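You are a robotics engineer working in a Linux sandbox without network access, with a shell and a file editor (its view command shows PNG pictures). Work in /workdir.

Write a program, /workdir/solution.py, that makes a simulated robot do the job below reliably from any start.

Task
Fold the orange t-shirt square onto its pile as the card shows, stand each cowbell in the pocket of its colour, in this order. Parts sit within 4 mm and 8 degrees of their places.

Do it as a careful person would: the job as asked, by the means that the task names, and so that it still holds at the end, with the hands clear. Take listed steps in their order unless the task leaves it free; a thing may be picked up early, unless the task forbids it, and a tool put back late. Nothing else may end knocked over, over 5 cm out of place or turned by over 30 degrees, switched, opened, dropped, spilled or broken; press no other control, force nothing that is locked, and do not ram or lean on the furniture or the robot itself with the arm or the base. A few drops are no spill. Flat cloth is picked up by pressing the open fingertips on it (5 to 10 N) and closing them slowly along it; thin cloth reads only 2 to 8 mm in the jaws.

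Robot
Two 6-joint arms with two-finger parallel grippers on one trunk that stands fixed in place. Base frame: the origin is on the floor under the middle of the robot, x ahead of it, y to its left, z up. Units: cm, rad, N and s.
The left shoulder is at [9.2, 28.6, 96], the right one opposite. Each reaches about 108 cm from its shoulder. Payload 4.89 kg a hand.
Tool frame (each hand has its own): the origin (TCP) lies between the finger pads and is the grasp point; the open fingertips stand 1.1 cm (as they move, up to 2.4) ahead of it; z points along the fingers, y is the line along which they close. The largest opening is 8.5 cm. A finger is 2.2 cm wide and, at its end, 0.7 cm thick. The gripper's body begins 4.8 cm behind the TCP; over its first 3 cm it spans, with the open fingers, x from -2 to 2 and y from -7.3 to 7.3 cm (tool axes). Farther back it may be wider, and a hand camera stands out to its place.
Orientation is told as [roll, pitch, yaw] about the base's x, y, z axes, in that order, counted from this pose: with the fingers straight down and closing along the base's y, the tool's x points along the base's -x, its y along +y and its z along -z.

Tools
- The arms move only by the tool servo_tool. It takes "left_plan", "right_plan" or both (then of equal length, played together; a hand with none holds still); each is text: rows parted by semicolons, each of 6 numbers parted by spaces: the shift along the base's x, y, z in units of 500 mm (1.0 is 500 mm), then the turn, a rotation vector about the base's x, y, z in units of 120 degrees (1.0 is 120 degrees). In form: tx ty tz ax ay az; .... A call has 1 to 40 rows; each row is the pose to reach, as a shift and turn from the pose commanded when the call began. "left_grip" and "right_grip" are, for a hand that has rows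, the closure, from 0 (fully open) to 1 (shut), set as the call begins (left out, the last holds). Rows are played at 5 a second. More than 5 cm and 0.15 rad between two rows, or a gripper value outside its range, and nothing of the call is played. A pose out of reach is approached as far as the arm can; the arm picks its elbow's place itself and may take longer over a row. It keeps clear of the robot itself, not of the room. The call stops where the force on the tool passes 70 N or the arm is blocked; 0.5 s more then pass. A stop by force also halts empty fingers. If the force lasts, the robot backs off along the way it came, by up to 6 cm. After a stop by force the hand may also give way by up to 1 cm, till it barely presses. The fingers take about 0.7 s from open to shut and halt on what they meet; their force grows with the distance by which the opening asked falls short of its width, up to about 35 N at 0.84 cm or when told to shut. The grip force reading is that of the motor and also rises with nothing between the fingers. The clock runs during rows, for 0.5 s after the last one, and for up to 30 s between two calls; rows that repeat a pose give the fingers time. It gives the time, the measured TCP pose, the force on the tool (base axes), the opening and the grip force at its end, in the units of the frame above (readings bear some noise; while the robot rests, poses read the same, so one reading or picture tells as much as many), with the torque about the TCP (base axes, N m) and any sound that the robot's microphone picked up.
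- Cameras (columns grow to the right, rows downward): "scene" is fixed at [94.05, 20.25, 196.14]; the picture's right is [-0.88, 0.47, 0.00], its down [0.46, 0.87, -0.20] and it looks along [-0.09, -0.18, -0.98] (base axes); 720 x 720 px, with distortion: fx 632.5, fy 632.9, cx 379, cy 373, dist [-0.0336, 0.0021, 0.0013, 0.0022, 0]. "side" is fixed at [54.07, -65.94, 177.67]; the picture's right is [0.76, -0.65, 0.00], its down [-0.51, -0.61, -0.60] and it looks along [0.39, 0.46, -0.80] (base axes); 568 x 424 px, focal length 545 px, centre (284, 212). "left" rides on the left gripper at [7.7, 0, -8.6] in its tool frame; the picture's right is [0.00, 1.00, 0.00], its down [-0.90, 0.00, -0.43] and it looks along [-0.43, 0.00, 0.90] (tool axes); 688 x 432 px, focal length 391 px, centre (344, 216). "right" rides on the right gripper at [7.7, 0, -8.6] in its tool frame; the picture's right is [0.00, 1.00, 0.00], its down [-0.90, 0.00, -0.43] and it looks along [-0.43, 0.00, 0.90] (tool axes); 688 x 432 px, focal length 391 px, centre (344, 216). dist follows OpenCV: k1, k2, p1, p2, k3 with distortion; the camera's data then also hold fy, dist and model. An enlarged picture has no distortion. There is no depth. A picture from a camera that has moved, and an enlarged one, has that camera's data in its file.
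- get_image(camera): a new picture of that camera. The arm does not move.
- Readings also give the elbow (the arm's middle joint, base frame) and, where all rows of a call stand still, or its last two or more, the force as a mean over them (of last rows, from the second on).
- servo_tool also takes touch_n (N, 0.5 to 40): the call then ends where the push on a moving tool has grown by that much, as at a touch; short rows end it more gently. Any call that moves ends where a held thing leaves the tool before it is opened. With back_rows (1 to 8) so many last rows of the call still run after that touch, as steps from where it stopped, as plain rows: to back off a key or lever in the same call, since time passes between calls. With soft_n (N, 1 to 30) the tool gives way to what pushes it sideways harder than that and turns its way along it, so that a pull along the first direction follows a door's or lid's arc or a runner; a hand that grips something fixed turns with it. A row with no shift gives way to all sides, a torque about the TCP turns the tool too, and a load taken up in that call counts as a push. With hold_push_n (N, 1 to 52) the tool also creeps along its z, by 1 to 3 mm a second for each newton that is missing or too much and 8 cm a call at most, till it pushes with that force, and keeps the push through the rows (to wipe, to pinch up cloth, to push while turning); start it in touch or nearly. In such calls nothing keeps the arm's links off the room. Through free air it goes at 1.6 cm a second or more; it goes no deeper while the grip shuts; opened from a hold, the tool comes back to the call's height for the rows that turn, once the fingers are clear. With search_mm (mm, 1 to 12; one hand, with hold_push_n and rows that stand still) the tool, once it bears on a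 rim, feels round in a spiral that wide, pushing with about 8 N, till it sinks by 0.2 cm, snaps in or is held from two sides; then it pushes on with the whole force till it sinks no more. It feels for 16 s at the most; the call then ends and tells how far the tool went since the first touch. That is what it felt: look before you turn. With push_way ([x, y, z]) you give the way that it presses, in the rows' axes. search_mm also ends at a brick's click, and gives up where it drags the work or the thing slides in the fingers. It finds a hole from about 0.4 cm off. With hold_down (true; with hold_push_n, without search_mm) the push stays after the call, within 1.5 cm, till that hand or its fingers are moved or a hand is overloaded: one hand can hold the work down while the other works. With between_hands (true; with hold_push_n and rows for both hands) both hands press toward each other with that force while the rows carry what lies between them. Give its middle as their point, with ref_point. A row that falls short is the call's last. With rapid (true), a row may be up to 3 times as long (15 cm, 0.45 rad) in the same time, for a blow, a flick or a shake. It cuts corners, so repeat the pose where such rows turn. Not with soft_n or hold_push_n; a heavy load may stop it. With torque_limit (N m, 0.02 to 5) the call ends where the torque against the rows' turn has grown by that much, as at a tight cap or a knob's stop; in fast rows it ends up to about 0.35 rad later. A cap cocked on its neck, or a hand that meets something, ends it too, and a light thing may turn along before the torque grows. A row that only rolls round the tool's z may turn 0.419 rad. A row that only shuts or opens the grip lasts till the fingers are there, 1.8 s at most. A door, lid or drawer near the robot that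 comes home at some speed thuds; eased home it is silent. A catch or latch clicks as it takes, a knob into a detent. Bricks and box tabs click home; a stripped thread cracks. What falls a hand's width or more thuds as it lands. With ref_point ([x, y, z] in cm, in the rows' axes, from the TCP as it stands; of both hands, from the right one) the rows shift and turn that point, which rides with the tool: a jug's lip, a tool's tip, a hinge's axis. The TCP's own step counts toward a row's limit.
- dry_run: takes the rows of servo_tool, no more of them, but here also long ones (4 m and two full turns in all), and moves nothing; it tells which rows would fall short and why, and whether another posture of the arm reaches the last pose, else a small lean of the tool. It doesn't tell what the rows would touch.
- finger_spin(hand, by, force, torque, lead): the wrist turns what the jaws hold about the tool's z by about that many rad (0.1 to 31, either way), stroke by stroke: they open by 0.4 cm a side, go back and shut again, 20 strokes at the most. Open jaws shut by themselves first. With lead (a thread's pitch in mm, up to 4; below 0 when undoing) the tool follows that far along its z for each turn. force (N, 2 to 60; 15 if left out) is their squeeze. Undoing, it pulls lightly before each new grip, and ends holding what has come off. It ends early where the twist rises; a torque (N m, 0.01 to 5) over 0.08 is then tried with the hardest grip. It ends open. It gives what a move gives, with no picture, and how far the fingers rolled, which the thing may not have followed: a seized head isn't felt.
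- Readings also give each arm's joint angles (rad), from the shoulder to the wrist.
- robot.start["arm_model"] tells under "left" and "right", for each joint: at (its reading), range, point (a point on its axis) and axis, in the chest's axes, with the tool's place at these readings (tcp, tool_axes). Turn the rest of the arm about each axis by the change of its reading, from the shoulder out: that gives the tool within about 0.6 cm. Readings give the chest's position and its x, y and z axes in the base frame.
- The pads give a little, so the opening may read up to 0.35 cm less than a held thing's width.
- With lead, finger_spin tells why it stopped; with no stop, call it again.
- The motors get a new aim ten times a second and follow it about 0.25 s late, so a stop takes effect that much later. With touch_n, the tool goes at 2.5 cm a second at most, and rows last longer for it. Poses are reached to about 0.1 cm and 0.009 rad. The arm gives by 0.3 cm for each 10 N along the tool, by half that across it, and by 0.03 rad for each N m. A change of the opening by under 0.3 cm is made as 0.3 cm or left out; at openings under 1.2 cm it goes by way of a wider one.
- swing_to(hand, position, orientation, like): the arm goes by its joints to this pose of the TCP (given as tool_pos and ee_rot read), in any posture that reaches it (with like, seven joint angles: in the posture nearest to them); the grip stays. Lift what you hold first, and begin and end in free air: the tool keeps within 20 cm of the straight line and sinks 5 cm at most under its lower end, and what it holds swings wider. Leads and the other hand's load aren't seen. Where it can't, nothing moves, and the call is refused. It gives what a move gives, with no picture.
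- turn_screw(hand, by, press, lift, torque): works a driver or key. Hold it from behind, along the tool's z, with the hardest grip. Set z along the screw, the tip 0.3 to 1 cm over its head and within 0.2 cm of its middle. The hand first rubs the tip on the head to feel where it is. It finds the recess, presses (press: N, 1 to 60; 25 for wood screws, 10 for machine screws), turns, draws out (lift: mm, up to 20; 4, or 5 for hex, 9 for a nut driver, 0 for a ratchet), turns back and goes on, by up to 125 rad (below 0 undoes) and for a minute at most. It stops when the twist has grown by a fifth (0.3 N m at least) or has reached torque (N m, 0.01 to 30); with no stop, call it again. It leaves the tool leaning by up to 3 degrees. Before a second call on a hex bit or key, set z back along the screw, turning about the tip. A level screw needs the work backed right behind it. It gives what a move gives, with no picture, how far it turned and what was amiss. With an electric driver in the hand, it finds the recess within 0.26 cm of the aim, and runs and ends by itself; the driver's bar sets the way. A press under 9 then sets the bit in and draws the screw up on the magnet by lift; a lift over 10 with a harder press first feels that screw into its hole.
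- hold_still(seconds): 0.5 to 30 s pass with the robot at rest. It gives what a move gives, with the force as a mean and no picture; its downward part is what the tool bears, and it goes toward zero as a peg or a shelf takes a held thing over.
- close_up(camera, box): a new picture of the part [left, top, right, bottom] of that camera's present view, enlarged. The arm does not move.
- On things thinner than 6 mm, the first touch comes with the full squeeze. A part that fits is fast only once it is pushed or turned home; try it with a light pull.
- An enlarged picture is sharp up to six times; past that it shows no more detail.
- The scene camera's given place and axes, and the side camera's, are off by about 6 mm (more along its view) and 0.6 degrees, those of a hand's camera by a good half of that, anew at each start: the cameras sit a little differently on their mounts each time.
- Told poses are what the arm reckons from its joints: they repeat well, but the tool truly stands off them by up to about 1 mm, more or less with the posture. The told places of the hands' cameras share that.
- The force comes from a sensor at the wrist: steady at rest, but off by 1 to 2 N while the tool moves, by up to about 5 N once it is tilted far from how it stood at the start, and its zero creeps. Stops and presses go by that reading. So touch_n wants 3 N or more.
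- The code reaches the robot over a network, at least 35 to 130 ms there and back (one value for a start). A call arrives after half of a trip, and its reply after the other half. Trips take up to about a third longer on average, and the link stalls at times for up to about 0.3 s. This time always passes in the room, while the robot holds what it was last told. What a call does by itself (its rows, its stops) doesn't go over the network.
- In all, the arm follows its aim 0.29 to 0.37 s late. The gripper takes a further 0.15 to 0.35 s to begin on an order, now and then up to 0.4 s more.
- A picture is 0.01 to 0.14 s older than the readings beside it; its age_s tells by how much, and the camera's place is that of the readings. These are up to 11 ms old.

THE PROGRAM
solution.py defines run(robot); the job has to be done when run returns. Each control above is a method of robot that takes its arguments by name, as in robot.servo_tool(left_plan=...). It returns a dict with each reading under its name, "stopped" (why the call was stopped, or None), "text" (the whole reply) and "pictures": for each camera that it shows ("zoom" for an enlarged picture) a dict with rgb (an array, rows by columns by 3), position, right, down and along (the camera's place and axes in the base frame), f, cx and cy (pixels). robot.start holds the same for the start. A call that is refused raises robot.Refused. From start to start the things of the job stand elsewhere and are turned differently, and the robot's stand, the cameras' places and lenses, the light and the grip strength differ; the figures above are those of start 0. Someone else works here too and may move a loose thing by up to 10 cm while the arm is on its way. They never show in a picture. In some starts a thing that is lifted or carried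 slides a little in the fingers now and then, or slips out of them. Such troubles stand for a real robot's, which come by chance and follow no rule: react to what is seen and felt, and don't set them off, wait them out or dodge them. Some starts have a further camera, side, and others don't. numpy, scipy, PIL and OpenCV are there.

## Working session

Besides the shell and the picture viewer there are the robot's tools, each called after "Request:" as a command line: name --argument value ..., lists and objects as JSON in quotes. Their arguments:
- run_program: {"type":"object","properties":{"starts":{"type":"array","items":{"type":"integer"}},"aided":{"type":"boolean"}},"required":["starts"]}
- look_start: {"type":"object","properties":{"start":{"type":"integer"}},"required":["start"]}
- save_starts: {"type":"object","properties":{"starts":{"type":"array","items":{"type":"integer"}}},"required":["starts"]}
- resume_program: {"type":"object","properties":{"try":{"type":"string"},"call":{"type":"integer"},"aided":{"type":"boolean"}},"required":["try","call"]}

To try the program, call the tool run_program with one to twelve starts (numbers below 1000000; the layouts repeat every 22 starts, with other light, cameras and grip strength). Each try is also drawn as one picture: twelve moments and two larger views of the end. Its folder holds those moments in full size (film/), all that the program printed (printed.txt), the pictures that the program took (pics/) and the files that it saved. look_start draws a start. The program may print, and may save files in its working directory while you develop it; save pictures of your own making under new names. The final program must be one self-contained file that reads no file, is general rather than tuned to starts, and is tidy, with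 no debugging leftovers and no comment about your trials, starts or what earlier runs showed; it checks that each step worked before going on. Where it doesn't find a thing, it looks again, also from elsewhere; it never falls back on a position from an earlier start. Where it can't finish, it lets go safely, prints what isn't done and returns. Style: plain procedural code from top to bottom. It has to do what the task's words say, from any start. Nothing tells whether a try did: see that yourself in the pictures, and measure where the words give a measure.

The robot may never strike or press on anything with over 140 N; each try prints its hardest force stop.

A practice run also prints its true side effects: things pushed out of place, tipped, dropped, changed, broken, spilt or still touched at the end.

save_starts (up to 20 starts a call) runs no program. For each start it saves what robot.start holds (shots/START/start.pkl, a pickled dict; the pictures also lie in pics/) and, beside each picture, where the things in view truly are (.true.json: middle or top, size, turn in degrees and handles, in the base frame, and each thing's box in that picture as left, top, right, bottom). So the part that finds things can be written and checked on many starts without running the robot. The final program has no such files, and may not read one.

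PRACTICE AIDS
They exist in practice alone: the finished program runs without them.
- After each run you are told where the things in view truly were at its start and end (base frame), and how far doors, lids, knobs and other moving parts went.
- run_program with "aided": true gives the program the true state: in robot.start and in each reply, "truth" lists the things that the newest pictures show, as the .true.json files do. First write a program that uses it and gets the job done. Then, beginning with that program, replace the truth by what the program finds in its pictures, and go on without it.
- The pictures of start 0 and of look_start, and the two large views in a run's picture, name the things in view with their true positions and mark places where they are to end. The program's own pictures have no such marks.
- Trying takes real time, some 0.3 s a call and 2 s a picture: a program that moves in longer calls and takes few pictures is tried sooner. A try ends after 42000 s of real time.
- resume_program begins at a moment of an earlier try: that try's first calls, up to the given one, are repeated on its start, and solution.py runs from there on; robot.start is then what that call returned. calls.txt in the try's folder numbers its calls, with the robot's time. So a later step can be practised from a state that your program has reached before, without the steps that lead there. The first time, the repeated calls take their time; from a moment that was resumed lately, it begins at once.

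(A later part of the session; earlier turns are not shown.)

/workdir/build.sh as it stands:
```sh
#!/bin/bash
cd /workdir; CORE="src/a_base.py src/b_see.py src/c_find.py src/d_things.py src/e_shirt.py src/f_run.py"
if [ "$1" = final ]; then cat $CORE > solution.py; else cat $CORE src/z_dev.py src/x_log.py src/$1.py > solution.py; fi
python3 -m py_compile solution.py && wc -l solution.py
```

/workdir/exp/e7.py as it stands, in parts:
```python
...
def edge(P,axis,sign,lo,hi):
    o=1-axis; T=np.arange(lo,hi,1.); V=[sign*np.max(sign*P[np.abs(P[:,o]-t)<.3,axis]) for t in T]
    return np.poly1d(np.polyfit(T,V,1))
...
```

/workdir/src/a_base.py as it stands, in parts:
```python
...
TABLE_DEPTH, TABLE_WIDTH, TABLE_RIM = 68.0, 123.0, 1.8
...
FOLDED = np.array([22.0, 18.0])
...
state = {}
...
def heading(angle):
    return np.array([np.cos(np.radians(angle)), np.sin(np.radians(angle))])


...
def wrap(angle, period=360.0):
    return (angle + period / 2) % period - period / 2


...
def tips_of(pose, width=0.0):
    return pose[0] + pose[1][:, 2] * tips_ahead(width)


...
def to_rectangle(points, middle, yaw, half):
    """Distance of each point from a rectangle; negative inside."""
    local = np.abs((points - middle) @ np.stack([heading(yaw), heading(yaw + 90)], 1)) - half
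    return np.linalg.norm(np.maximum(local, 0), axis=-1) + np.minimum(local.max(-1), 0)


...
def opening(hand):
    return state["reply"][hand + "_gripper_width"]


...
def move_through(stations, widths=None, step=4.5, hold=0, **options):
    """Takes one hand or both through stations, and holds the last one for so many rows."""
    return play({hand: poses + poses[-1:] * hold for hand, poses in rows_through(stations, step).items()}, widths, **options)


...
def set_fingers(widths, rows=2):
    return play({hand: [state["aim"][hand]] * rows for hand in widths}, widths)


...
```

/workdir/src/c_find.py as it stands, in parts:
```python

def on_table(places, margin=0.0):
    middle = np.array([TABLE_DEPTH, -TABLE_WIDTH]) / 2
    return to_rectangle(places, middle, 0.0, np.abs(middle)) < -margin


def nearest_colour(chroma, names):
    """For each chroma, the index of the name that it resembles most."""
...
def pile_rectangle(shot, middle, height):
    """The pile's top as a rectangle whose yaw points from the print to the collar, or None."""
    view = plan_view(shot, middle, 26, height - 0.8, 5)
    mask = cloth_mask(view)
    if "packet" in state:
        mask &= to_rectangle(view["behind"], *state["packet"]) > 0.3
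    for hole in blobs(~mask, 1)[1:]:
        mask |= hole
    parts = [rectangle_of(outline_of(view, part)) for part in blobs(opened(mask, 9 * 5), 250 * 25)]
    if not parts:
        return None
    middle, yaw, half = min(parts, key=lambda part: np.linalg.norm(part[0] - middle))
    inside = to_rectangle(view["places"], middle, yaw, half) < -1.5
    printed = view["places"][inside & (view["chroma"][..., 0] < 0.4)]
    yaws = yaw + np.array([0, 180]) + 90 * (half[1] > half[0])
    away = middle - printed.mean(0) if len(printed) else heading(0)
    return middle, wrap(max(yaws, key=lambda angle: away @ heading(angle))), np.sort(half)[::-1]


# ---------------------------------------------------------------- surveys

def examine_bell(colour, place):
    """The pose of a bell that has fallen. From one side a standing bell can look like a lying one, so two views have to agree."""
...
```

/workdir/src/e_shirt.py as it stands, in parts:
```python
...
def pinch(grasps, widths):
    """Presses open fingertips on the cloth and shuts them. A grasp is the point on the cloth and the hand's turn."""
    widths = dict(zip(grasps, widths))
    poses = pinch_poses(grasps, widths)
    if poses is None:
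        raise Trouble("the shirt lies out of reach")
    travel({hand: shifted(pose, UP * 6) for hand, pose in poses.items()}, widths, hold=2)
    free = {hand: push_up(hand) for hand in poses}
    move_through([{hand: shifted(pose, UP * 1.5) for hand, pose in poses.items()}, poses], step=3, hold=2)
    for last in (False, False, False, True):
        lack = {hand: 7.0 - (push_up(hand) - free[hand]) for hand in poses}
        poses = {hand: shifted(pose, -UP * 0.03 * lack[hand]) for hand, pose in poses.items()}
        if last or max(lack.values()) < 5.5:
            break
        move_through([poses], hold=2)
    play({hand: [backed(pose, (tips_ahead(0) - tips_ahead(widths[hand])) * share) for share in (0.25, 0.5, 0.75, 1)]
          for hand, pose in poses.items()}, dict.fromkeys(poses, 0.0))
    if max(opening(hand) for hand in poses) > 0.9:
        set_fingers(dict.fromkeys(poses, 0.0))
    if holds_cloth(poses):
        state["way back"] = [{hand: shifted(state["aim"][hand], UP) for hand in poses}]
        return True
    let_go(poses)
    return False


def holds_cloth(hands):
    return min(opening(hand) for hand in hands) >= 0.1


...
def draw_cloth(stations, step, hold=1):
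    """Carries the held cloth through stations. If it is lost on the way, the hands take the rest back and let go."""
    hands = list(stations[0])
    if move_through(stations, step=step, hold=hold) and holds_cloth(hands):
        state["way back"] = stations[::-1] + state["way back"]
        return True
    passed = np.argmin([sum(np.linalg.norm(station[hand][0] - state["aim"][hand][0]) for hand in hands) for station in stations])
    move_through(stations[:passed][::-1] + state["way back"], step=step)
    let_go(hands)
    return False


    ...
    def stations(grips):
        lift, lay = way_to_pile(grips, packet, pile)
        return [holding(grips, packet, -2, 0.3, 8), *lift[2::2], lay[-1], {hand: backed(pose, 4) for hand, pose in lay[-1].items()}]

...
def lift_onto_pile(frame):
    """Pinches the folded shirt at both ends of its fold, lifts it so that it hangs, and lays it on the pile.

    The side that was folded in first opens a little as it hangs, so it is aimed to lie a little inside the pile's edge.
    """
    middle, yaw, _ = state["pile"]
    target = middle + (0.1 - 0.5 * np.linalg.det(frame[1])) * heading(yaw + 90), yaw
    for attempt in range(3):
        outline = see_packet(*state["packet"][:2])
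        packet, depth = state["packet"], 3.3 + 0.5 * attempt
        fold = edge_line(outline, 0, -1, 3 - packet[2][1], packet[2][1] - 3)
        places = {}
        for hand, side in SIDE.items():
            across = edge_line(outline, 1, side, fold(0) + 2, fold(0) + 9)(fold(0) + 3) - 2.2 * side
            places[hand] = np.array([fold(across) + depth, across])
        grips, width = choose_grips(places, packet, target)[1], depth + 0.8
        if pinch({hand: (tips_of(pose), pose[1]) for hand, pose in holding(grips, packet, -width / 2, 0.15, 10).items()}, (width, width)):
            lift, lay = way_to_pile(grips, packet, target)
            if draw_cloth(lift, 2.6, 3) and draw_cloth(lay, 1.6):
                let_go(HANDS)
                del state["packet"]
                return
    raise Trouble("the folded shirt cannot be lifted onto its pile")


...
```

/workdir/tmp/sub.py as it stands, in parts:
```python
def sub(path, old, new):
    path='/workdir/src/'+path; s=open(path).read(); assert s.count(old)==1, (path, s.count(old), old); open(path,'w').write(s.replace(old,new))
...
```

```bash
cd /workdir && cat src/d_things.py src/f_run.py
```

```text
# ---------------------------------------------------------------- room for the hand

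def slab(middle, yaw, half, height):
    """Points all over a level rectangle."""
    local = np.stack(np.meshgrid(*[np.linspace(-size, size, int(2 * size) + 2) for size in half]), -1).reshape(-1, 2)
    return np.column_stack([local @ about_z(yaw)[:2, :2].T + middle, np.full(len(local), height)])


def obstacles(without):
    """Points on all things on the table but one."""
    bell = np.vstack([BELL_BODY[::2], (BELL_BODY[:24:2] + BELL_BODY[24:48:2]) / 2, BELL_LOOP])
    parts = [bell @ pose[1].T + pose[0] for colour, pose in state["bells"].items() if colour != without]
    parts.append(slab(*state["pile"], PILE_HEIGHT + 2.5))
    if without != "board":
        parts += [slab(*state["board"], BOARD_HALF, height) for height in (1.2, POCKET_RIM)]
    if "heap" in state:
        middle = state["heap"].mean(0)
        parts += [np.insert(middle + (state["heap"][::2] - middle) * size, 2, height, 1)
                  for size, height in ((1.3, 0.8), (1.0, 3.0), (0.8, 6.0))]
    return np.vstack(parts)


def hand_boxes(width):
    """Middles and half sizes of boxes round the pads, the links, the body, the wrist and the camera."""
    ahead = tips_ahead(width)
    return (np.array([(0, 0, ahead - 1.9), (0, 0, ahead - 5.5), (0, 0, -6.4), (0, 0, -18), (7.0, 0, -9.5)]),
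            np.array([(1.1, width / 2 + 0.75, 1.9), (1.4, width / 2 + 2.5, 1.7), (2.0, 5.6 + width / 5, 1.6),
                      (4.2, 4.4, 10), (2.8, 3.0, 2.2)]))


def over_table(pose, width):
    middles, halves = hand_boxes(width)
    return (pose[0][2] + middles @ pose[1][2] - halves @ np.abs(pose[1][2])).min()


def has_room(hand, pose, width, points, spare=1.0):
    """Whether the hand reaches a pose and touches neither the table nor any of the points there."""
    if lean_of(pose[1]) > 58 or over_table(pose, width) < 0.15 or not reaches(hand, pose, spare):
        return False
    middles, halves = hand_boxes(width)
    local = (points[np.linalg.norm(points - pose[0], axis=1) < 22] - pose[0]) @ pose[1]
    return np.linalg.norm(np.maximum(np.abs(local[:, None] - middles) - halves, 0), axis=-1).min(initial=9) > 0.4


def awkwardness(hand, pose):
    """A cost for a pose: rolled far, near the end of the reach or over on the other arm's side."""
    spare, roll, _ = posture(hand, pose)
    return max(0, abs(roll) - 60) / 20 + max(0, 6 - spare) / 2 + 3 * (hand != nearer_hand(pose[0][:2]))


# ---------------------------------------------------------------- carrying bells

def bell_grasps(pose):
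    """Ways to hold a bell, the best first, as hand, pose and the bell's width between the fingers."""
    if stands(pose):
        yaw = bearing(pose[1][:, 0])
        kinds = [(yaw + turn, lean, along, (2.5, 3.6)[turn % 180 > 0], 4 * (turn % 180 > 0) + abs(lean) / 6 + 3 * (along > 3))
                 for turn in (0, 90, 180, 270) for lean in (0, 14, -14, 26, -26, 36) for along in (2.7, 3.6)]
    else:
        mouth = bearing(-pose[1][:, 2])
        kinds = [(mouth + turn, lean, 2.4, (3.6, 2.5)[rest_of(pose) - 1], cost) for turn, lean, cost in (
            (0, 38, 0), (180, -52, 0), (0, 0, 5), (180, 0, 5), (0, 20, 8), (180, 25, 8), (180, 37, 10))]
    found = []
    for yaw, lean, along, width, cost in kinds:
        turn, point = grip_turn(yaw, lean), pose[0] + along * pose[1][:, 2]
        grasp = tips_at(point, point[2], turn, width - 0.4)
        lowest = POCKET_RIM + 0.5 if floor_of(pose) > 1 else 0.3
        grasp = backed(grasp, -1.0 + max(0.0, lowest - over_table(backed(grasp, -1.0), 2.5)) / -turn[2, 2])
        found += [(cost + awkwardness(hand, grasp), hand, grasp, width) for hand in HANDS if reaches(hand, grasp)]
    return [way[1:] for way in sorted(found, key=lambda way: way[0])]


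def plan_carry(colour, goals):
    """The hand, its grasp, the bell's width and the first of the goals that it can be taken to, or None."""
    pose, points = state["bells"][colour], obstacles(colour)
    for hand, grasp, width in bell_grasps(pose) if state["carries"][colour] < MOST_CARRIES else []:
        if has_room(hand, grasp, width + 1.6, points) and reaches(hand, backed(grasp, 8)):
            for goal in goals:
                there = carried(grasp, pose, goal)
                if has_room(hand, there, width + 1.1, points) and reaches(hand, shifted(there, UP * 8)):
                    return hand, grasp, width, goal
    return None


def pick_bell(colour, goals):
    """Looks at a bell from just above and takes it. Returns the plan for it, or None if it isn't in the hand.

    A bell that has gone astray may lean or lie askew; it is then taken as it was seen from two sides.
    """
    hand, grasp, width, _ = plan_carry(colour, goals)
    travel({hand: backed(grasp, 8)}, {hand: OPEN})
    shot, old = take(hand), state["bells"][colour]
    score, pose = fit_bell(shot, bell_place(old), 3.0, floor_of(old), rest_of(old))
    if score > 0.36 and rest_of(pose) == rest_of(old):
        state["bells"][colour] = pose
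    elif colour not in state["astray"]:
        return None
    plan = plan_carry(colour, goals)
    if plan is None:
        return None
    hand, grasp, width, goal = plan
    if angle_between(grasp, state["aim"][hand]) > 17 or hand != shot["camera"]:
        travel({hand: backed(grasp, 8)})
    move(hand, [backed(grasp, 6)], widths={hand: width + 1.6}, hold=2)
    if move(hand, [grasp], step=0.5, hold=1, touch_n=6):
        set_fingers({hand: 0.0}, 4)
        if width - 1.4 < opening(hand) < width + 0.2:
            state["aim"][hand] = measured(hand)
            return hand, measured(hand), width, goal
    let_go_of_bell(hand, width)
    return None


def let_go_of_bell(hand, width):
    set_fingers({hand: width + 1.1}, 3)
    move(hand, [backed(state["aim"][hand], 5), raised(backed(state["aim"][hand], 5))], step=3)


def low_route(colour, start, end):
    """Places from start to end and the heights for a bell there: of a few routes over the table, the lowest.

    The hand clears the things beside the route, and the bell those under it, even if it slides down to its loop.
    """
    points = obstacles(colour)
    offsets = [np.zeros(2)] + [7 * heading(state["board"][1] + turn) for turn in range(0, 360, 90)]
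    routes = []
    for out, back in itertools.product(offsets, offsets):
        places = pieces(np.insert([start, start + out, end + back, end], 2, 0, 1), length=1.8)[:, 1, :2]
        gaps = np.linalg.norm(places[:, None] - points[:, :2], axis=-1)
        heights = np.pad(np.max(np.where(gaps < 3.5, points[:, 2] + 3.0, points[:, 2] * (gaps < 11) - 3.5), 1).clip(1.7), 1, "edge")
        heights = np.max([heights[:-2], heights[1:-1], heights[2:]], 0)
        routes.append((np.sum(heights ** 2 + 60 * ~on_table(places, 2.5)), places, heights))
    return min(routes, key=lambda route: route[0])[1:]


def carry_way(hand, colour, grasp, goal):
    """The hand's poses that lift a bell, turn it early and take it to just above its goal; it has never far to fall."""
    pose = state["bells"][colour]
    places, heights = low_route(colour, bell_place(pose), bell_place(goal))
    first, last = unrolled(hand, grasp), unrolled(hand, carried(grasp, pose, goal))
    shares = np.minimum(1, np.arange(len(places) + 1) / max(1, len(places) - 4))
    way = []
    for place, height, share in zip([bell_place(pose), *places], [heights[0], *heights], shares):
        holder = rolled(first + (last - first) * share)
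        bell = carried(pose, grasp, holder)
        lowest = bell[0][2] + (np.vstack([BELL_BODY, BELL_LOOP]) @ bell[1][2]).min()
        way.append(shifted(holder, np.append(place - bell_place(bell), height - lowest)))
    return way


def lower_bell(hand, pose, depth=0.7):
    """Lowers the held bell till it touches, to this depth below the pose at most. Returns how far above the pose it stops."""
    if move(hand, [shifted(pose, UP * 1.2)] * 2, step=0.5, touch_n=6):
        move(hand, [shifted(pose, -UP * depth)], step=0.2, touch_n=4)
    return measured(hand)[0][2] - pose[0][2]


def held_bell(shot, hand, expected):
    """The pose of the bell in the hand, which may have slid or swung between the pads, or None if it isn't seen there."""
    position, turn = measured(hand)
    shifts = (grid(1.2, 0.05)[:, [0, 2, 1]] * (1, 1, 1.15) + (0, 0, 0.6)) @ turn.T
    best = (0.3, None)
    for swing in range(-30, 31, 2):
        swung = Rotation.from_rotvec(turn[:, 1] * np.radians(swing)).as_matrix()
        pose = carried(expected, (position, turn), (position, swung @ turn))
        scores = edge_match(shot, bell_outline(shot, pose), shifts) - 0.15 * np.abs(shifts @ turn[:, 0]) - 0.002 * abs(swing)
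        if scores.max() > best[0]:
            best = scores.max(), shifted(pose, shifts[scores.argmax()])
    return best[1]


def carry_bell(colour, goals, into_pocket=False):
    """Takes a bell to the first of the goals that it can get to. Tells whether it was set down there."""
    plan = pick_bell(colour, goals)
    state["carries"][colour] += 1
    state["seated"].discard(colour)
    state["astray"].add(colour)
    if plan is None:
        return False
    hand, grasp, width, goal = plan
    pose, grip = state["bells"][colour], opening(hand)
    way = carry_way(hand, colour, grasp, goal)
    arrived = move(hand, way, step=2.5, hold=1) and opening(hand) > grip - 0.3
    if arrived and not into_pocket:
        done = abs(lower_bell(hand, carried(grasp, pose, goal), 2.5)) < 0.6
    else:
        done = arrived and seat_held_bell(hand, colour, carried(pose, grasp, measured(hand)), goal)
        passed = np.argmin([np.linalg.norm(station[0] - state["aim"][hand][0]) for station in way])
        if not done and opening(hand) > 0.2:
            if move(hand, [shifted(station, UP * 2) for station in [state["aim"][hand], *way[passed::-1]]], step=2.5):
                lower_bell(hand, grasp, 2.5)
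    if done:
        state["astray"].remove(colour)
        state["bells"][colour] = goal
    let_go_of_bell(hand, width)
    return done


def seat_held_bell(hand, colour, expected, goal):
    """Measures the held bell and the board in one picture, then feels the bell into its pocket."""
    shot, grip = take(hand), opening(hand)
    board, held = fit_board(shot, state["board"], 0.8), held_bell(shot, hand, expected)
    if board is None or held is None:
        return False
    note_board(shot, board)
    yaw = state["board"][1] + 180 * (goal[1][:2, 0] @ heading(state["board"][1]) < 0)
    goal = pocket_pose(colour)[0], about_z(yaw)
    state["aim"][hand] = measured(hand)
    there = carried(measured(hand), held, goal)
    for attempt in range(20):
        gap = lower_bell(hand, shifted(there, np.append(0.11 * np.sqrt(attempt) * heading(137.5 * attempt), 0)))
        if not -0.55 < gap < 1.0 or opening(hand) < grip - 0.3:
            return False
        if gap < 0.25:
            return True
        move(hand, [shifted(state["aim"][hand], UP * 0.7)])
    return False


def gap_to(areas, places):
    return np.min([to_rectangle(places, *area) for area in areas], axis=0)


def free_spots(colour, keep_off, near):
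    """Places to set a bell down outside some areas: those near a place and with room round them first."""
    places = grid(28.5, 1.5)[:, :2] + (31.5, -29.5)
    points = obstacles(colour)
    room = np.min(np.linalg.norm(places[:, None] - points[points[:, 2] < 2, :2], axis=-1), 1)
    reach = np.min([np.linalg.norm(places - state["shoulder"][hand][:2], axis=1) for hand in HANDS], 0)
    good = on_table(places, 3.0) & (room > 3.2) & (gap_to([(*state["board"], BOARD_HALF), *keep_off], places) > 3.2)
    cost = np.linalg.norm(places - near, axis=1) + 3 * np.maximum(0, 7 - room) + 2 * np.maximum(0, np.abs(reach - 70) - 16)
    return places[good][np.argsort(cost[good])][:40]


def set_aside(colour, keep_off, near=None):
    """Stands a bell on a free spot, or turns a lying one so that it can be stood up next. Tells whether there is a way to."""
    pose, points = state["bells"][colour], obstacles(colour)
    spots = free_spots(colour, keep_off, bell_place(pose) if near is None else near)
    yaw = bearing(pose[1][:, 2 * (rest_of(pose) == 2)])
    turns = (0, 30, -30, 60, -60, 90, -90, 120, -120, 150, -150, 180)
    goals = [bell_pose(spot, yaw + turn) for spot in spots for turn in turns]
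    if not stands(pose) and not plan_carry(colour, goals):
        inward = bearing(state["shoulder"][nearer_hand(bell_place(pose))][:2] - bell_place(pose))
        goals = [bell_pose(spot, inward + turn, 0.0, rest_of(pose)) for spot in spots[::2] for turn in turns[:5]]
        goals = [goal for goal in goals if any(
            grasp[1][:, 2] @ goal[1][:, 2] < -0.5 and reaches(hand, backed(grasp, 8), 3) and has_room(hand, grasp, OPEN, points)
            for hand, grasp, _ in bell_grasps(goal))]
    if not plan_carry(colour, goals):
        return False
    carry_bell(colour, goals)
    return True


def free_bell(colour, keep_off, near=None):
    """Sets a bell aside, or else a neighbour that hems it in, or else drags it into the open. Tells whether any of that can be done."""
    pose = state["bells"][colour]
    gaps = {other: np.linalg.norm(bell_place(there) - bell_place(pose)) for other, there in state["bells"].items() if other != colour}
    around = bell_place(pose), 0.0, np.full(2, 7.0)
    return (set_aside(colour, keep_off, near)
            or any(set_aside(other, [*keep_off, around]) for other in sorted(gaps, key=gaps.get) if gaps[other] < 8)
            or not stands(pose) and floor_of(pose) < 1 and drag_bell(colour))


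def drag_bell(colour):
    """Presses shut fingertips on a lying bell and draws it away from what hems it in. Tells whether there is room for that."""
    pose, points = state["bells"][colour], obstacles(colour)
    place = bell_place(pose) - 0.7 * pose[1][:2, 2]
    spots = [spot for spot in free_spots(colour, [], place) if np.linalg.norm(spot - place) > 3.5]
    presses = [(hand, within_reach(hand, tips_at(place, pose[0][2] + 2.2, grip_turn(yaw)))) for hand in HANDS for yaw in range(0, 360, 30)]
    presses = [(hand, press) for hand, press in presses if has_room(hand, press, 0.0, points, 0.5)]
    if not spots or not presses or state["carries"][colour] >= MOST_CARRIES:
        return False
    state["carries"][colour] += 1
    state["astray"].add(colour)
    spot = max(spots, key=lambda spot: min(3.0, to_segment(points[:, :2], place + 1.5 * unit(spot - place), spot).min()))
    hand, press = min(presses, key=lambda way: awkwardness(*way) + lean_of(way[1][1]) / 5)
    travel({hand: shifted(press, UP * 5)}, {hand: 0.0}, hold=3)
    if not move(hand, [press, shifted(press, -UP * 2)], step=0.5, touch_n=4):
        here = state["aim"][hand]
        move(hand, [here] * 3 + [shifted(here, np.append(spot - place, 0))], step=1, hold_push_n=4, push_way=[0, 0, -1])
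    move(hand, [raised(state["aim"][hand])], step=2)
    return True


# ---------------------------------------------------------------- sliding the board

def board_way(start, end):
    return [(start[0] + (end[0] - start[0]) * share, start[1] + (end[1] - start[1]) * share) for share in np.linspace(0, 1, 9)]


def swept(start, end, offset):
    """The areas that the board, and a hand that holds it this far from its middle, pass over."""
    way = board_way(start, end)
    return ([(*board, BOARD_HALF) for board in way]
            + [(middle + offset * heading(yaw + 90), yaw, np.array([6.6, 1.5])) for middle, yaw in way])


def plan_slide(goal):
    """The hand, the offset of its grasp and its poses for sliding the board to a goal: past the fewest bells."""
    bells = np.array([bell_place(pose) for pose in state["bells"].values()])
    plans = []
    for offset in (0, 2.7, -2.7, 5.4, -5.4, 8.1, -8.1, 10.8, -10.8):
        hits = np.sum(gap_to(swept(state["board"], goal, offset), bells) < 2.4)
        for hand, side, lean in ((hand, side, lean) for hand in HANDS for side in (90, -90) for lean in (0, 18, 32)):
            poses = [tips_at(middle + offset * heading(yaw + 90), 0.5 + 0.018 * lean, grip_turn(yaw + side, lean), 6.6)
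                     for middle, yaw in board_way(state["board"], goal)]
            if all(reaches(hand, pose) and over_table(pose, OPEN - 0.5) > 0.15 for pose in poses[::4]):
                cost = 10 * hits + abs(offset) / 3 + lean / 6 + max(awkwardness(hand, pose) for pose in poses[::4])
                plans.append((cost, hand, offset, poses))
    return min(plans, key=lambda plan: plan[0])[1:] if plans else None


def slide_board(goal):
    """Looks at the board from just above, takes it across its width and slides it along the table."""
    hand, _, poses = plan_slide(goal)
    travel({hand: backed(poses[0], 14)}, {hand: OPEN})
    shot = take(hand)
    board = fit_board(shot, state["board"], 1.0)
    if board is None:
        return
    note_board(shot, board)
    hand, _, poses = plan_slide(goal)
    travel({hand: backed(poses[0], 7)}, {hand: OPEN - 0.5})
    if move(hand, poses[:1], step=0.5, touch_n=6):
        set_fingers({hand: 6.0}, 3)
        if opening(hand) > 6.15:
            move(hand, poses, step=1.5, hold=1)
    set_fingers({hand: OPEN - 0.5}, 3)
    move(hand, [backed(state["aim"][hand], 7)])


def board_refuge(areas):
    """The place outside some areas to which the board is slid with the least ado."""
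    middle, yaw = state["board"]
    shifts = grid(40, 1.0)[:, :2]
    shifts = shifts[on_table(middle + shifts, 4.0) & (middle[1] + shifts[:, 1] > -46)]
    bells = np.array([bell_place(pose) for pose in state["bells"].values()])
    staying = bells[gap_to(areas, bells) > 3.0]
    reach = np.min([np.linalg.norm(middle + shifts - state["shoulder"][hand][:2], axis=1) for hand in HANDS], 0)
    choices = []
    for turn in range(-90, 91, 10):
        rim = pieces(box(middle, yaw + turn, BOARD_HALF, 0), True, 2.0)[:, 0, :2] + shifts[:, None]
        overhang = np.maximum(rim[..., 1].max(1), -3 * rim[..., 0].min(1)).clip(0)
        hits = np.zeros((len(shifts), len(staying)), bool)
        for share in np.linspace(0, 1, 6):
            hits |= to_rectangle(staying - share * shifts[:, None], middle, yaw + share * turn, BOARD_HALF) < 2.4
        cost = np.linalg.norm(shifts, axis=1) + abs(turn) / 4 + 8 * hits.sum(1) + 1.5 * overhang + 2 * (reach - 88).clip(0)
        cost[(gap_to(areas, rim).min(1) < 0.7) | (overhang > 2.0)] = np.inf
        choices += [(cost[index], middle + shifts[index], yaw + turn) for index in np.argsort(cost)[:40:13] if np.isfinite(cost[index])]
    for _, *goal in sorted(choices, key=lambda choice: choice[0]):
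        if plan_slide(goal) is not None:
            return goal
    raise Trouble("there is no room on the table to fold the shirt")


def arrange(goal_of_board, keep_off):
    """Slides the board to where the function goal_of_board says, and takes the bells out of its way and the areas."""
    for _ in range(16):
        goal, areas = goal_of_board(), []
        if goal is not None:
            plan = plan_slide(goal)
            if plan is None:
                raise Trouble("the board is out of reach")
            areas = swept(state["board"], goal, plan[1])
        blocking = [colour for colour, pose in state["bells"].items()
                    if areas and gap_to(areas, bell_place(pose)) < 2.4 or keep_off and gap_to(keep_off, bell_place(pose)) < 2.6]
        if blocking:
            if not any(free_bell(colour, areas + keep_off) for colour in blocking):
                raise Trouble("a cowbell is in the way and cannot be moved")
        elif goal is not None:
            slide_board(goal)
        else:
            return
        survey()
    raise Trouble("the board and the cowbells don't get to their places")


def clear_areas(areas):
    def refuge():
        inside = gap_to(areas, slab(*state["board"], BOARD_HALF, 0)[:, :2]).min() < -0.3
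        return board_refuge(areas) if inside else None

    arrange(refuge, areas)


def put_board_back(slack=1.5):
    """Looks the things over, and slides the board to where it stood at first if it is off by more than the slack."""
    def home():
        middle, yaw = state["board's home"]
        astray = np.linalg.norm(middle - state["board"][0]) > slack or abs(yaw - state["board"][1]) > 5 * slack
        return (middle, yaw) if astray else None

    survey()
    arrange(home, [])


# ---------------------------------------------------------------- the bells into their pockets

def check_pockets():
    """Looks at the board from close by. Tells whether all bells stand in their pockets, and notes those that don't."""
    middle, yaw = state["board"]
    outward = bearing(middle - state["shoulder"][nearer_hand(middle)][:2])
    shot = look(middle, 34, 12, outward + wrap(yaw - outward, 180))
    board = fit_board(shot, state["board"], 1.0)
    if board is None:
        return False
    note_board(shot, board)
    for colour in COLOURS:
        goal = pocket_pose(colour)
        score, pose = fit_bell(shot, bell_place(goal), 1.0, POCKET_FLOOR)
        off, turned = np.linalg.norm(pose[0] - goal[0]), abs(wrap(bearing(pose[1][:, 0]) - board[1], 180))
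        if score < 0.35 or not stands(pose) or off > 0.4 or turned > 9 or not shows_bell(shot, pose, colour):
            state["seated"].remove(colour)
            state["astray"].add(colour)
    return len(state["seated"]) == len(COLOURS)


def pocket_goals(colour):
    pocket = pocket_pose(colour)
    return [pocket, (pocket[0], about_z(180) @ pocket[1])]


def advance_bells():
    """Stands a fallen bell up, or else seats one, or else moves one that can't be seated from where it is. Tells whether it tried any."""
    waiting = sorted(set(state["bells"]) - state["seated"], key=lambda colour: (colour not in state["astray"], COLOURS.index(colour)))
    upright = [colour for colour in waiting if stands(state["bells"][colour])]
    if any(free_bell(colour, [], state["board"][0]) for colour in waiting if colour not in upright):
        return True
    for colour in upright:
        if plan_carry(colour, pocket_goals(colour)):
            if carry_bell(colour, pocket_goals(colour), into_pocket=True):
                state["seated"].add(colour)
            return True
    return any(free_bell(colour, [], state["board"][0]) for colour in upright)


def seat_bells():
    idle = 0
    while idle < 2:
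        idle += not advance_bells()
        if len(state["seated"]) == len(COLOURS) and check_pockets():
            return
        put_board_back(4.0)
    raise Trouble("these cowbells cannot be found, taken or seated: " + ", ".join(sorted(set(COLOURS) - state["seated"])))


# ---------------------------------------------------------------- the job

def folding_frame(origin, inward):
    """The frame at a point of the table's edge. The hem goes to the side that the robot faces."""
    mirror = -1 if wrap(bearing(state["axes"][0]) - inward) < -20 else 1
    return np.array([*origin, 0.0]), about_z(inward) * (1, mirror, 1)


def shoulders_in(frame):
    return [(state["shoulder"][hand] - frame[0]) @ frame[1][:, :2] for hand in hands_in(frame)]


def folding_strain(frame):
    """How far the shirt's corners lie beyond the arms' reach in a frame."""
    def beyond(shoulder, x, y, gain=0):
        """How far a place lies out of reach for a hand that gains so much by leaning along x."""
        return max(0.0, np.hypot(max(0, abs(x - shoulder[0]) - gain), y - shoulder[1]) - 91)

    hem, neck = shoulders_in(frame)
    collar = min(beyond(hem, 18, -21, 3) + beyond(neck, 4, 18, 12) + beyond(hem, 18, 18, 3),
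                 1 + beyond(hem, 4, -21, 12) + beyond(neck, 18, 18, 7) + beyond(neck, 18, -21, 3))
    return beyond(neck, 27, 17, 9) + beyond(hem, 27, 21) / 2 + beyond(neck, 35, -9) / 3 + collar + abs(hem[1] + neck[1]) / 40


def likely_berth(frame):
    """About where the pile will be fetched to."""
    x, y, _ = table_point(frame, 11, 11)
    return np.array([max(15, x - 17), y - 27 - 3 * frame[1][1, 1]])


def choose_workplace():
    """The best folding frame, at the table's front edge or else at its left end, and the crease's distance from that edge."""
    def cost(frame):
        """Besides the folding: the left arm's stretch to the fetched pile, and the room left for the board."""
        corners = box(likely_berth(frame), state["pile"][1], (12, 7), 0)[:2, :2]
        stretch = np.linalg.norm(corners - state["shoulder"]["left"][:2], axis=1).max()
        return folding_strain(frame) + max(0.0, stretch - 105) + max(0.0, frame[0][1] + 54) / 3 - frame[0][0] / 6

    frames = [folding_frame((0, y), 0) for y in np.arange(box(*state["pile"], 0)[:, 1].max() + 28, -29, 0.5)]
    frame = min(frames + [folding_frame((x, 0), -90) for x in range(36, 45)], key=cost)
    return frame, np.interp(min(x for x, _ in shoulders_in(frame)), (-79, -61, -59), (-1.5, 1.8, 2.6))


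def lane(start, end, half_width):
    """The area that a thing sweeps when it is slid."""
    return (start + end) / 2, bearing(end - start), np.array([np.linalg.norm(end - start) / 2 + 12, half_width])


def fold_shirt():
    frame, front = choose_workplace()
    inward, handy = bearing(frame[1][:, 0]), np.array([max(12, frame[0][0] - 10), min(-24, frame[0][1] - 4)])
    clear_areas([(table_point(frame, 14, 0)[:2], inward, np.array([24, 25.5])),
                 lane(state["heap"].mean(0), handy, 14), lane(state["pile"][0], likely_berth(frame), 16)])
    spread_shirt((frame[0], about_z(inward)), handy)
    lay_face_down(frame, front)
    fold_far_side(frame, front)
    fold_in_half(frame)
    put_on_pile(frame)


def begin(robot):
    state.clear()
    state.update(robot=robot, reply=robot.start, tint={}, mount={}, bells={}, seated=set(), astray=set(),
                 carries=dict.fromkeys(COLOURS, 0))


def run(robot):
    begin(robot)
    steps = [("finding the things", first_survey), ("folding the shirt onto its pile", fold_shirt),
             ("putting the board back", put_board_back), ("standing the cowbells in their pockets", seat_bells)]
    try:
        while steps:
            steps[0][1]()
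            del steps[0]
    except Exception as trouble:
        print("Stopped, because %s. Not done: %s." % (trouble, "; ".join(name for name, _ in steps)))
    try:
        shut = [hand for hand in HANDS if opening(hand) < 2.5]
        if shut:
            let_go(shut)
        travel({})
    except (Trouble, robot.Refused) as trouble:
        print("The arms are not back at rest, because %s." % trouble)
```

```bash
cd /workdir && tail -40 solution.py; cat runs/027*/printed.txt | cut -c1-200 | tail -20; cat src/x_log.py src/x_full.py; cat tmp/sub.py
```

```text
def run(robot):
    def show(tag, r):
        print(tag, round(r["time"], 1), [(round(r[h + "_gripper_width"], 2), round(r[h + "_finger_force"], 1)) for h in ("left", "right")], r["stopped"])
    still = "0 0 0 0 0 0; 0 0 0 0 0 0"
    show("ease", robot.servo_tool(right_plan=still, right_grip=1 - 0.6 / 8.5))
    show("shut", robot.servo_tool(right_plan=still, right_grip=1.0))
    show("wait", robot.servo_tool(right_plan=still))
    show("easeL", robot.servo_tool(left_plan=still, left_grip=1 - 0.9 / 8.5))
    show("shutL", robot.servo_tool(left_plan=still, left_grip=1.0))
    show("lift", robot.servo_tool(right_plan="0 0 0.04 0 0 0; 0 0 0.08 0 0 0", left_plan="0 0 0.04 0 0 0; 0 0 0.08 0 0 0"))
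ease 214.2 [(0.48, 35.3), (0.56, 0.2)] None
shut 215.7 [(0.48, 34.5), (0.15, 34.9)] None
wait 216.7 [(0.48, 34.7), (0.15, 35.2)] None
easeL 219.4 [(0.88, 0.9), (0.15, 34.9)] None
shutL 220.9 [(0.53, 25.1), (0.15, 35.1)] None
lift 222.1 [(0.53, 24.5), (0.15, 35.0)] None

def wrap_log(name, show):
    f = globals()[name]
    def wrapped(*a, **k):
        r = f(*a, **k)
        try: show(r, *a, **k)
        except Exception as e: log('showfail', name, repr(e))
        return r
    globals()[name] = wrapped
def tb(c):
    try: return true(c + ' cowbell')
    except KeyError: return np.full(3, np.nan), 0, 0
wrap_log('survey', lambda r, *a: log('SURVEY board', state['board'][0], state['board'][1], *['%s%s%s' % (c[:3], np.round(bell_place(p), 1).tolist(), '' if stands(p) else ' LYING%d' % rest_of(p)) for c, p in state['bells'].items()], 'seated', len(state['seated'])))
wrap_log('choose_workplace', lambda r: log('WORKPLACE', r[0][0], np.linalg.det(r[0][1]), r[1], 'pile', *state['pile'], TUNE))
wrap_log('carry_bell', lambda r, c, *a, **k: log('CARRIED', c, r, k))
wrap_log('lower_bell', lambda r, *a: log('LOWER', r))
wrap_log('pick_bell', lambda r, c, g: log('PICK', c, None if r is None else (r[0], round(lean_of(r[1][1])), r[2], np.round(bell_place(r[3]), 1).tolist())))
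def show_held(r, shot, hand, exp):
    if r is None: return log('HELD none')
    c = min(COLOURS, key=lambda c: np.linalg.norm(tb(c)[0] - r[0] - 2.9 * UP)); t = tb(c); R = measured(hand)[1]
    log('HELD', c, 'fit-exp', (r[0] - exp[0]) @ R, 'swing', np.degrees(Rotation.from_matrix(R.T @ r[1] @ exp[1].T @ R).as_rotvec()[1]), 'true-exp', (t[0] - exp[0] - 2.9 * exp[1][:, 2]) @ R, 'tilt', t[2],
        'true-fit', (t[0] - r[0] - 2.9 * r[1][:, 2]) @ R, 'board true-fit', (true('prize board')[0][:2] - state['board'][0]) @ R[:2] if 'prize board' in DEV['truth'] else '')
wrap_log('held_bell', show_held)
wrap_log('check_pockets', lambda r: log('CHECK', r, sorted(state['seated'])))

def shirt_truth():
    t = DEV['truth'].get('orange t-shirt')
    return '' if t is None else str({k: np.round(tf(v) if np.ndim(v) == 1 and len(v) == 3 and k != 'size' else [tf(q) for q in v] if np.ndim(v) == 2 else v, 1).tolist() for k, v in t.items() if k not in ('name', 'box') and not isinstance(v, (str, dict))})
def shirt_size():
    t = DEV['truth'].get('orange t-shirt')
    return '' if t is None else str(t.get('size'))
def pile_truth():
    return ' '.join('%s %s %.0f' % (n, np.round(true(n)[0], 1).tolist(), wrap(true(n)[1] + 90, 180)) for n in ('pile0', 'pile1') if n in DEV['truth'])
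def keep_marks(r, grasps, widths):
    if r and DEV['shots']: DEV['shots'][-1].setdefault('marks', []).extend([(h, np.array(grasps[h][0])[:2], r[h][1], widths[h]) for h in r]); pickle.dump(DEV['shots'], open('shots.pkl', 'wb'))
wrap_log('pinch_poses', keep_marks)
wrap_log('pinch', lambda r, grasps, widths: log('PINCH', callers(), r, *['%s %s lean %.0f w%.2f' % (h[0], np.round(g[0], 1).tolist(), lean_of(state['aim'][h][1]), opening(h)) for h, g in grasps.items()]))
def keep_outline(r, *a, **k):
    DEV['shots'][-1]['outline'] = r; DEV['shots'][-1]['args'] = a[1:]; pickle.dump(DEV['shots'], open('shots.pkl', 'wb'))
wrap_log('shirt_outline', keep_outline)
wrap_log('look_at_shirt', lambda r, *a, **k: log('SHIRT', callers(), 'x', r[:, 0].min(), r[:, 0].max(), 'y', r[:, 1].min(), r[:, 1].max(), 'area', cv2.contourArea(r.astype(np.float32)), 'rect', *rectangle_of(r), 'TRUE', shirt_size()))
wrap_log('find_pile', lambda r, *a: log('PILE', *state['pile'], pile_truth()))
def keep_stack(r): DEV['stack'] = r
wrap_log('stack_outline', keep_stack)
def show_over(r):
    middle, yaw, half = state['pile']; local = (DEV['stack'] - middle) @ about_z(yaw)[:2, :2]
    log('OVERHANG', np.concatenate([local.max(0) - half, -local.min(0) - half]), 'at', (r[1] - middle) @ about_z(yaw)[:2, :2], pile_truth(), shirt_truth())
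wrap_log('overhang', show_over)
wrap_log('fetch_pile', lambda r, goal: log('FETCHED', goal, *state['pile'], pile_truth()))
wrap_log('push_pile_back', lambda r, goal: log('PUSHED', goal, *state['pile'], pile_truth(), shirt_truth()))
wrap_log('stack_outline', lambda r: log('STACK', *rectangle_of(r, state['pile'][1]), pile_truth()))
wrap_log('examine_bell', lambda r, c, p: log('EXAMINED', c, bell_place(r), 'rest', rest_of(r), 'floor', floor_of(r), 'true', *tb(c)))
wrap_log('free_bell', lambda r, c, *a: log('FREE', c, r))
wrap_log('see_packet', lambda r, *a: log('PACKET', *state['packet']))
wrap_log('pile_berth', lambda r, *a: log('BERTH', r))
wrap_log('choose_grips', lambda r, *a: 'lift_onto_pile' in [f.name for f in traceback.extract_stack()] and log('GRIPS', r[0], *['%s %s lean %d cam %d' % (h[0], np.round(p, 1).tolist(), lean_of(t) * -np.sign(t[1, 2]) * SIDE[h], bearing(t[:, 0])) for h, (p, t) in r[1].items()]))
wrap_log('tension', lambda r: log('TENSION', r))
wrap_log('drag_bell', lambda r, c: log('DRAGBELL', c, r))
wrap_log('set_aside', lambda r, c, *a: log('ASIDE', c, r))

VAR = {}
def peek(place, yaw, hand=None, distance=36, slant=58):
    DEV['tag'] = 'peek'
    try: look(place, distance, slant, yaw, hand)
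    except Trouble: log('peek failed')
    DEV['tag'] = None
def after(name, fn):
    f = globals()[name]
    def wrapped(*a): r = f(*a); fn(r, *a); return r
    globals()[name] = wrapped
def snap(*cams):
    DEV['tag'] = 'snap'
    for c in cams:
        if c in state['robot'].start['pictures']: take(c)
    DEV['tag'] = None
def in_(name): return name in [f.name for f in traceback.extract_stack()]
after('put_on_pile', lambda r, frame: peek(state['pile'][0], None, 'right', 34, 50))
run_core = run
def run(robot):
    TUNE.update(VAR.get(which(), {}))
    try: run_core(Proxy(robot))
    except Exception: log(traceback.format_exc())
    log('END', pile_truth(), shirt_truth())
def sub(path, old, new):
    path='/workdir/src/'+path; s=open(path).read(); assert s.count(old)==1, (path, s.count(old), old); open(path,'w').write(s.replace(old,new))
def cut(path, start, end, new):
    path='/workdir/src/'+path; s=open(path).read(); i=s.index(start); j=s.index(end,i) if end else len(s); open(path,'w').write(s[:i]+new+s[j:])
```

```bash
cd /workdir && cat tmp/ex.py; cat py.sh
```

```text
from rows import *
import re,itertools,glob
for d in sorted(glob.glob('/workdir/runs/02[1-5]*')):
    try: L=open(d+'/log.txt').read().splitlines()
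    except Exception: continue
    ex=[(i,l) for i,l in enumerate(L) if l.startswith('EXAMINED')][:5]
    if not ex: continue
    S=[s for s in shots(d.split('/')[-1]) if 'examine_bell' in s['by']]
    for k,(i,l) in enumerate(ex):
        pair=S[2*k:2*k+2]
        if len(pair)<2: break
        sv=next(x for x in L[i:] if x.startswith('SURVEY')); m=re.search(r'board (\[.*?\]) (\S+)',sv)
        sh=[setup2(s) for s in pair]; st['board']=(np.array(eval(m[1])),float(m[2]))
        q=re.search(r'EXAMINED (\w+) (\[.*?\]) rest (\d) floor (\S+) true (\[.*?\])',l); c,place,rest,floor=q[1],np.array(eval(q[2])),int(q[3]),float(q[4])
        fits=[g.fit_resting(s,place,1.5,floor,rest) for s in sh]
        print(d[-4:],c,q[2],rest,floor,'true',q[5],' '.join('%.2f %d'%(sc,g.shows_bell(s,p,c)) for s,(sc,p) in zip(sh,fits)),'gap %.1f'%np.linalg.norm(fits[0][1][0]-fits[1][1][0]))
#!/bin/bash
cd /workdir; PYTHONPATH=/workdir:$PYTHONPATH python3 "$@"
```

```bash
cd /workdir && cat > tmp/ed.py <<'EOF'
from sub import *
sub('e_shirt.py', '''        set_fingers(dict.fromkeys(poses, 0.0))
    if holds_cloth(poses):
''', '''        set_fingers(dict.fromkeys(poses, 0.0))
    for _ in range(2):
        weak = [hand for hand in poses if state["reply"][hand + "_finger_force"] < 12]
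        if weak:
            set_fingers({hand: opening(hand) + 0.45 for hand in weak})
            set_fingers(dict.fromkeys(weak, 0.0))
    if holds_cloth(poses):
''')
sub('e_shirt.py', '''    """Presses open fingertips on the cloth and shuts them. A grasp is the point on the cloth and the hand's turn."""
''', '''    """Presses open fingertips on the cloth and shuts them; a weak grip is eased and shut anew.

    A grasp is the point on the cloth and the hand's turn.
    """
''')
sub('e_shirt.py', '''    """Carries the held cloth through stations. If it is lost on the way, the hands take the rest back and let go."""
''', '''    """Carries the held cloth through stations. If it is lost before it is all but laid down, the hands take the rest back and let go."""
''')
sub('e_shirt.py', '''    move_through(stations[:passed][::-1] + state["way back"], step=step)
''', '''    if passed > len(stations) / 2 and all(tips_of(pose)[2] < 12 for station in stations[passed:] for pose in station.values()):
        move_through(stations[-1:], step=step)
        return True
    move_through(stations[:passed][::-1] + state["way back"], step=step)
''')
sub('c_find.py', '''    yaws = yaw + np.array([0, 180]) + 90 * (half[1] > half[0])
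    away = middle - printed.mean(0) if len(printed) else heading(0)
    return middle, wrap(max(yaws, key=lambda angle: away @ heading(angle))), np.sort(half)[::-1]
''', '''    away = middle - printed.mean(0) if len(printed) else heading(0)
    yaw, half = max(((yaw + turn, half[::-1] if turn % 180 else half) for turn in range(0, 360, 90)),
                    key=lambda way: away @ heading(way[0]) + way[1][0] - way[1][1])
    # A print that runs over the fold hides that end.
    hidden = max(0.0, FOLDED[0] / 2 - 0.3 - half[0])
    return middle - hidden * heading(yaw), wrap(yaw), half + (hidden, 0)
''')
sub('e_shirt.py', '0.1 - 0.5 * np.linalg.det', '0.1 - 0.3 * np.linalg.det')
sub('c_find.py', '''

def on_table(places, margin=0.0):
    middle = np.array([TABLE_DEPTH, -TABLE_WIDTH]) / 2
    return to_rectangle(places, middle, 0.0, np.abs(middle)) < -margin
''', '''
def from_edge(places):
    middle = np.array([TABLE_DEPTH, -TABLE_WIDTH]) / 2
    return -to_rectangle(places, middle, 0.0, np.abs(middle))


def on_table(places, margin=0.0):
    return from_edge(places) > margin
''')
sub('d_things.py', '''    cost = np.linalg.norm(places - near, axis=1) + 3 * np.maximum(0, 7 - room) + 2 * np.maximum(0, np.abs(reach - 70) - 16)
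''', '''    cost = (np.linalg.norm(places - near, axis=1) + 3 * (7 - room).clip(0) + 4 * (9 - from_edge(places)).clip(0)
            + 2 * (np.abs(reach - 70) - 16).clip(0))
''')
sub('d_things.py', 'those near a place and with room round them first.', 'first those near a place, with room round them and away from the edge.')
EOF
PYTHONPATH=tmp python3 tmp/ed.py; ./build.sh x_full; ./py.sh tmp/ex.py 2>&1 | cut -c1-130 | tail -50
```

```text
2105 solution.py
1705 silver [13.14, -28.16] 0 2.1 true [nan, nan, nan] 0.51 1 0.57 1 gap 0.3
1705 silver [13.14, -28.28] 0 2.1 true [nan, nan, nan] 0.56 1 0.60 1 gap 0.3
1711 silver [49.45, -16.05] 0 0.0 true [nan, nan, nan] 0.60 1 0.59 1 gap 0.0
1711 green [43.37, -22.49] 1 0.0 true [nan, nan, nan] 0.61 1 0.62 1 gap 0.1
1719 silver [16.0, -23.29] 0 0.0 true [15.95, -23.34, 2.9] 0.54 1 0.56 1 gap 0.1
1719 silver [48.4, -12.55] 0 0.0 true [48.4, -12.52, 2.9] 0.59 1 0.55 1 gap 0.1
1719 silver [48.42, -12.6] 0 0.0 true [48.4, -12.52, 2.9] 0.60 1 0.56 1 gap 0.1
1719 silver [48.38, -12.58] 0 0.0 true [48.4, -12.52, 2.9] 0.60 1 0.55 1 gap 0.1
1719 silver [48.41, -12.55] 0 0.0 true [48.4, -12.52, 2.9] 0.61 1 0.55 1 gap 0.1
1726 silver [21.08, -15.9] 0 0.0 true [21.06, -15.97, 2.9] 0.61 1 0.55 1 gap 0.2
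1732 blue [2.67, -27.93] 0 0.0 true [2.64, -28.05, 2.9] 0.71 1 0.59 1 gap 0.1
1734 gold [38.31, -8.97] 0 2.1 true [38.1, -8.85, 5.1] 0.46 1 0.49 1 gap 0.1
1734 gold [38.24, -8.98] 0 2.1 true [38.1, -8.95, 5.0] 0.44 1 0.51 1 gap 0.1
1736 blue [34.66, -3.65] 0 0.0 true [34.57, -3.66, 2.9] 0.59 1 0.60 1 gap 0.1
1752 red [42.05, -44.6] 0 0.0 true [42.12, -44.47, 2.9] 0.71 1 0.64 1 gap 0.2
1754 green [57.03, -43.06] 0 0.0 true [56.92, -43.12, 2.9] 0.58 1 0.61 1 gap 0.1
1760 red [8.53, -23.59] 1 0.0 true [8.47, -23.54, 1.7] 0.67 1 0.66 1 gap 0.3
1772 gold [8.85, -16.2] 0 0.0 true [8.85, -16.25, 2.9] 0.69 1 0.75 1 gap 0.0
1772 red [7.03, -11.3] 0 0.0 true [6.99, -11.34, 2.9] 0.67 1 0.68 1 gap 0.0
1773 silver [44.37, -14.34] 2 0.0 true [44.55, -14.38, 1.6] 0.53 1 0.53 1 gap 0.0
1773 silver [44.35, -14.34] 2 0.0 true [44.55, -14.38, 1.6] 0.53 1 0.51 1 gap 0.3
1773 silver [44.32, -14.35] 2 0.0 true [44.55, -14.38, 1.6] 0.52 1 0.49 1 gap 0.2
1773 silver [44.36, -14.33] 2 0.0 true [44.55, -14.38, 1.6] 0.51 1 0.50 1 gap 0.2
1773 silver [44.4, -14.38] 2 0.0 true [44.55, -14.38, 1.6] 0.53 1 0.49 1 gap 0.4
1774 gold [17.0, -19.05] 0 2.1 true [17.05, -18.92, 5.3] 0.70 1 0.67 1 gap 0.2
1774 green [5.8, -18.53] 0 0.0 true [5.95, -18.57, 2.9] 0.63 1 0.54 1 gap 0.1
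1777 red [4.98, -34.22] 0 0.0 true [4.82, -34.07, 2.9] 0.73 1 0.70 1 gap 0.2
1777 red [4.87, -33.69] 0 0.0 true [4.82, -33.5, 2.9] 0.71 1 0.70 1 gap 0.2
1777 silver [50.57, -16.21] 0 0.0 true [50.37, -16.22, 2.9] 0.62 1 0.56 1 gap 0.2
1796 red [23.71, -36.85] 0 0.0 true [23.74, -36.97, 2.9] 0.76 1 0.66 1 gap 0.1
1796 blue [19.43, -41.82] 0 0.0 true [19.42, -41.84, 2.9] 0.67 1 0.58 1 gap 0.1
1796 red [42.23, -37.17] 0 0.0 true [42.2, -37.23, 2.9] 0.71 1 0.67 1 gap 0.2
1811 silver [25.73, -20.78] 0 0.0 true [25.7, -20.65, 2.9] 0.57 1 0.60 1 gap 0.2
1818 gold [33.35, -15.38] 0 0.0 true [33.24, -15.24, 2.9] 0.75 1 0.66 1 gap 0.3
1818 gold [33.34, -15.38] 0 0.0 true [33.24, -15.24, 2.9] 0.74 1 0.68 1 gap 0.3
1818 silver [41.32, -21.66] 1 0.0 true [41.21, -21.43, 1.1] 0.62 1 0.58 0 gap 0.6
1818 gold [33.36, -15.41] 0 0.0 true [33.24, -15.24, 2.9] 0.74 1 0.67 1 gap 0.3
1818 silver [41.3, -21.66] 1 0.0 true [41.21, -21.43, 1.1] 0.63 1 0.58 0 gap 0.5
1820 blue [18.36, -28.7] 1 0.0 true [18.45, -28.8, 1.1] 0.63 1 0.64 1 gap 0.1
1821 gold [40.93, -39.5] 0 0.0 true [40.96, -39.53, 2.9] 0.64 1 0.71 1 gap 0.1
1821 gold [40.9, -39.49] 0 0.0 true [40.96, -39.53, 2.9] 0.65 1 0.70 1 gap 0.2
1821 gold [40.9, -39.52] 0 0.0 true [40.96, -39.53, 2.9] 0.65 1 0.71 1 gap 0.1
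1821 red [13.52, -34.65] 0 0.0 true [13.47, -34.67, 2.9] 0.69 1 0.66 1 gap 0.1
1821 gold [40.9, -39.52] 0 0.0 true [40.96, -39.53, 2.9] 0.66 1 0.71 1 gap 0.2
1839 green [15.55, -32.33] 2 0.0 true [15.55, -32.23, 1.6] 0.56 1 0.62 1 gap 0.1
1843 gold [37.8, -49.67] 1 0.0 true [37.86, -49.48, 1.1] 0.70 1 0.73 1 gap 0.3
1843 blue [13.7, -5.92] 1 0.0 true [-17.94, 0.17, -68.3] 0.44 1 0.46 1 gap 0.3
1843 blue [14.44, -5.05] 0 2.1 true [-17.94, 0.17, -68.3] 0.41 1 0.40 1 gap 1.0
1843 blue [13.67, -5.86] 1 0.0 true [-17.94, 0.17, -68.3] 0.45 1 0.45 1 gap 4.8
1843 blue [35.42, -4.4] 0 2.1 true [-17.94, 0.17, -68.3] 0.39 1 0.37 1 gap 1.4
```

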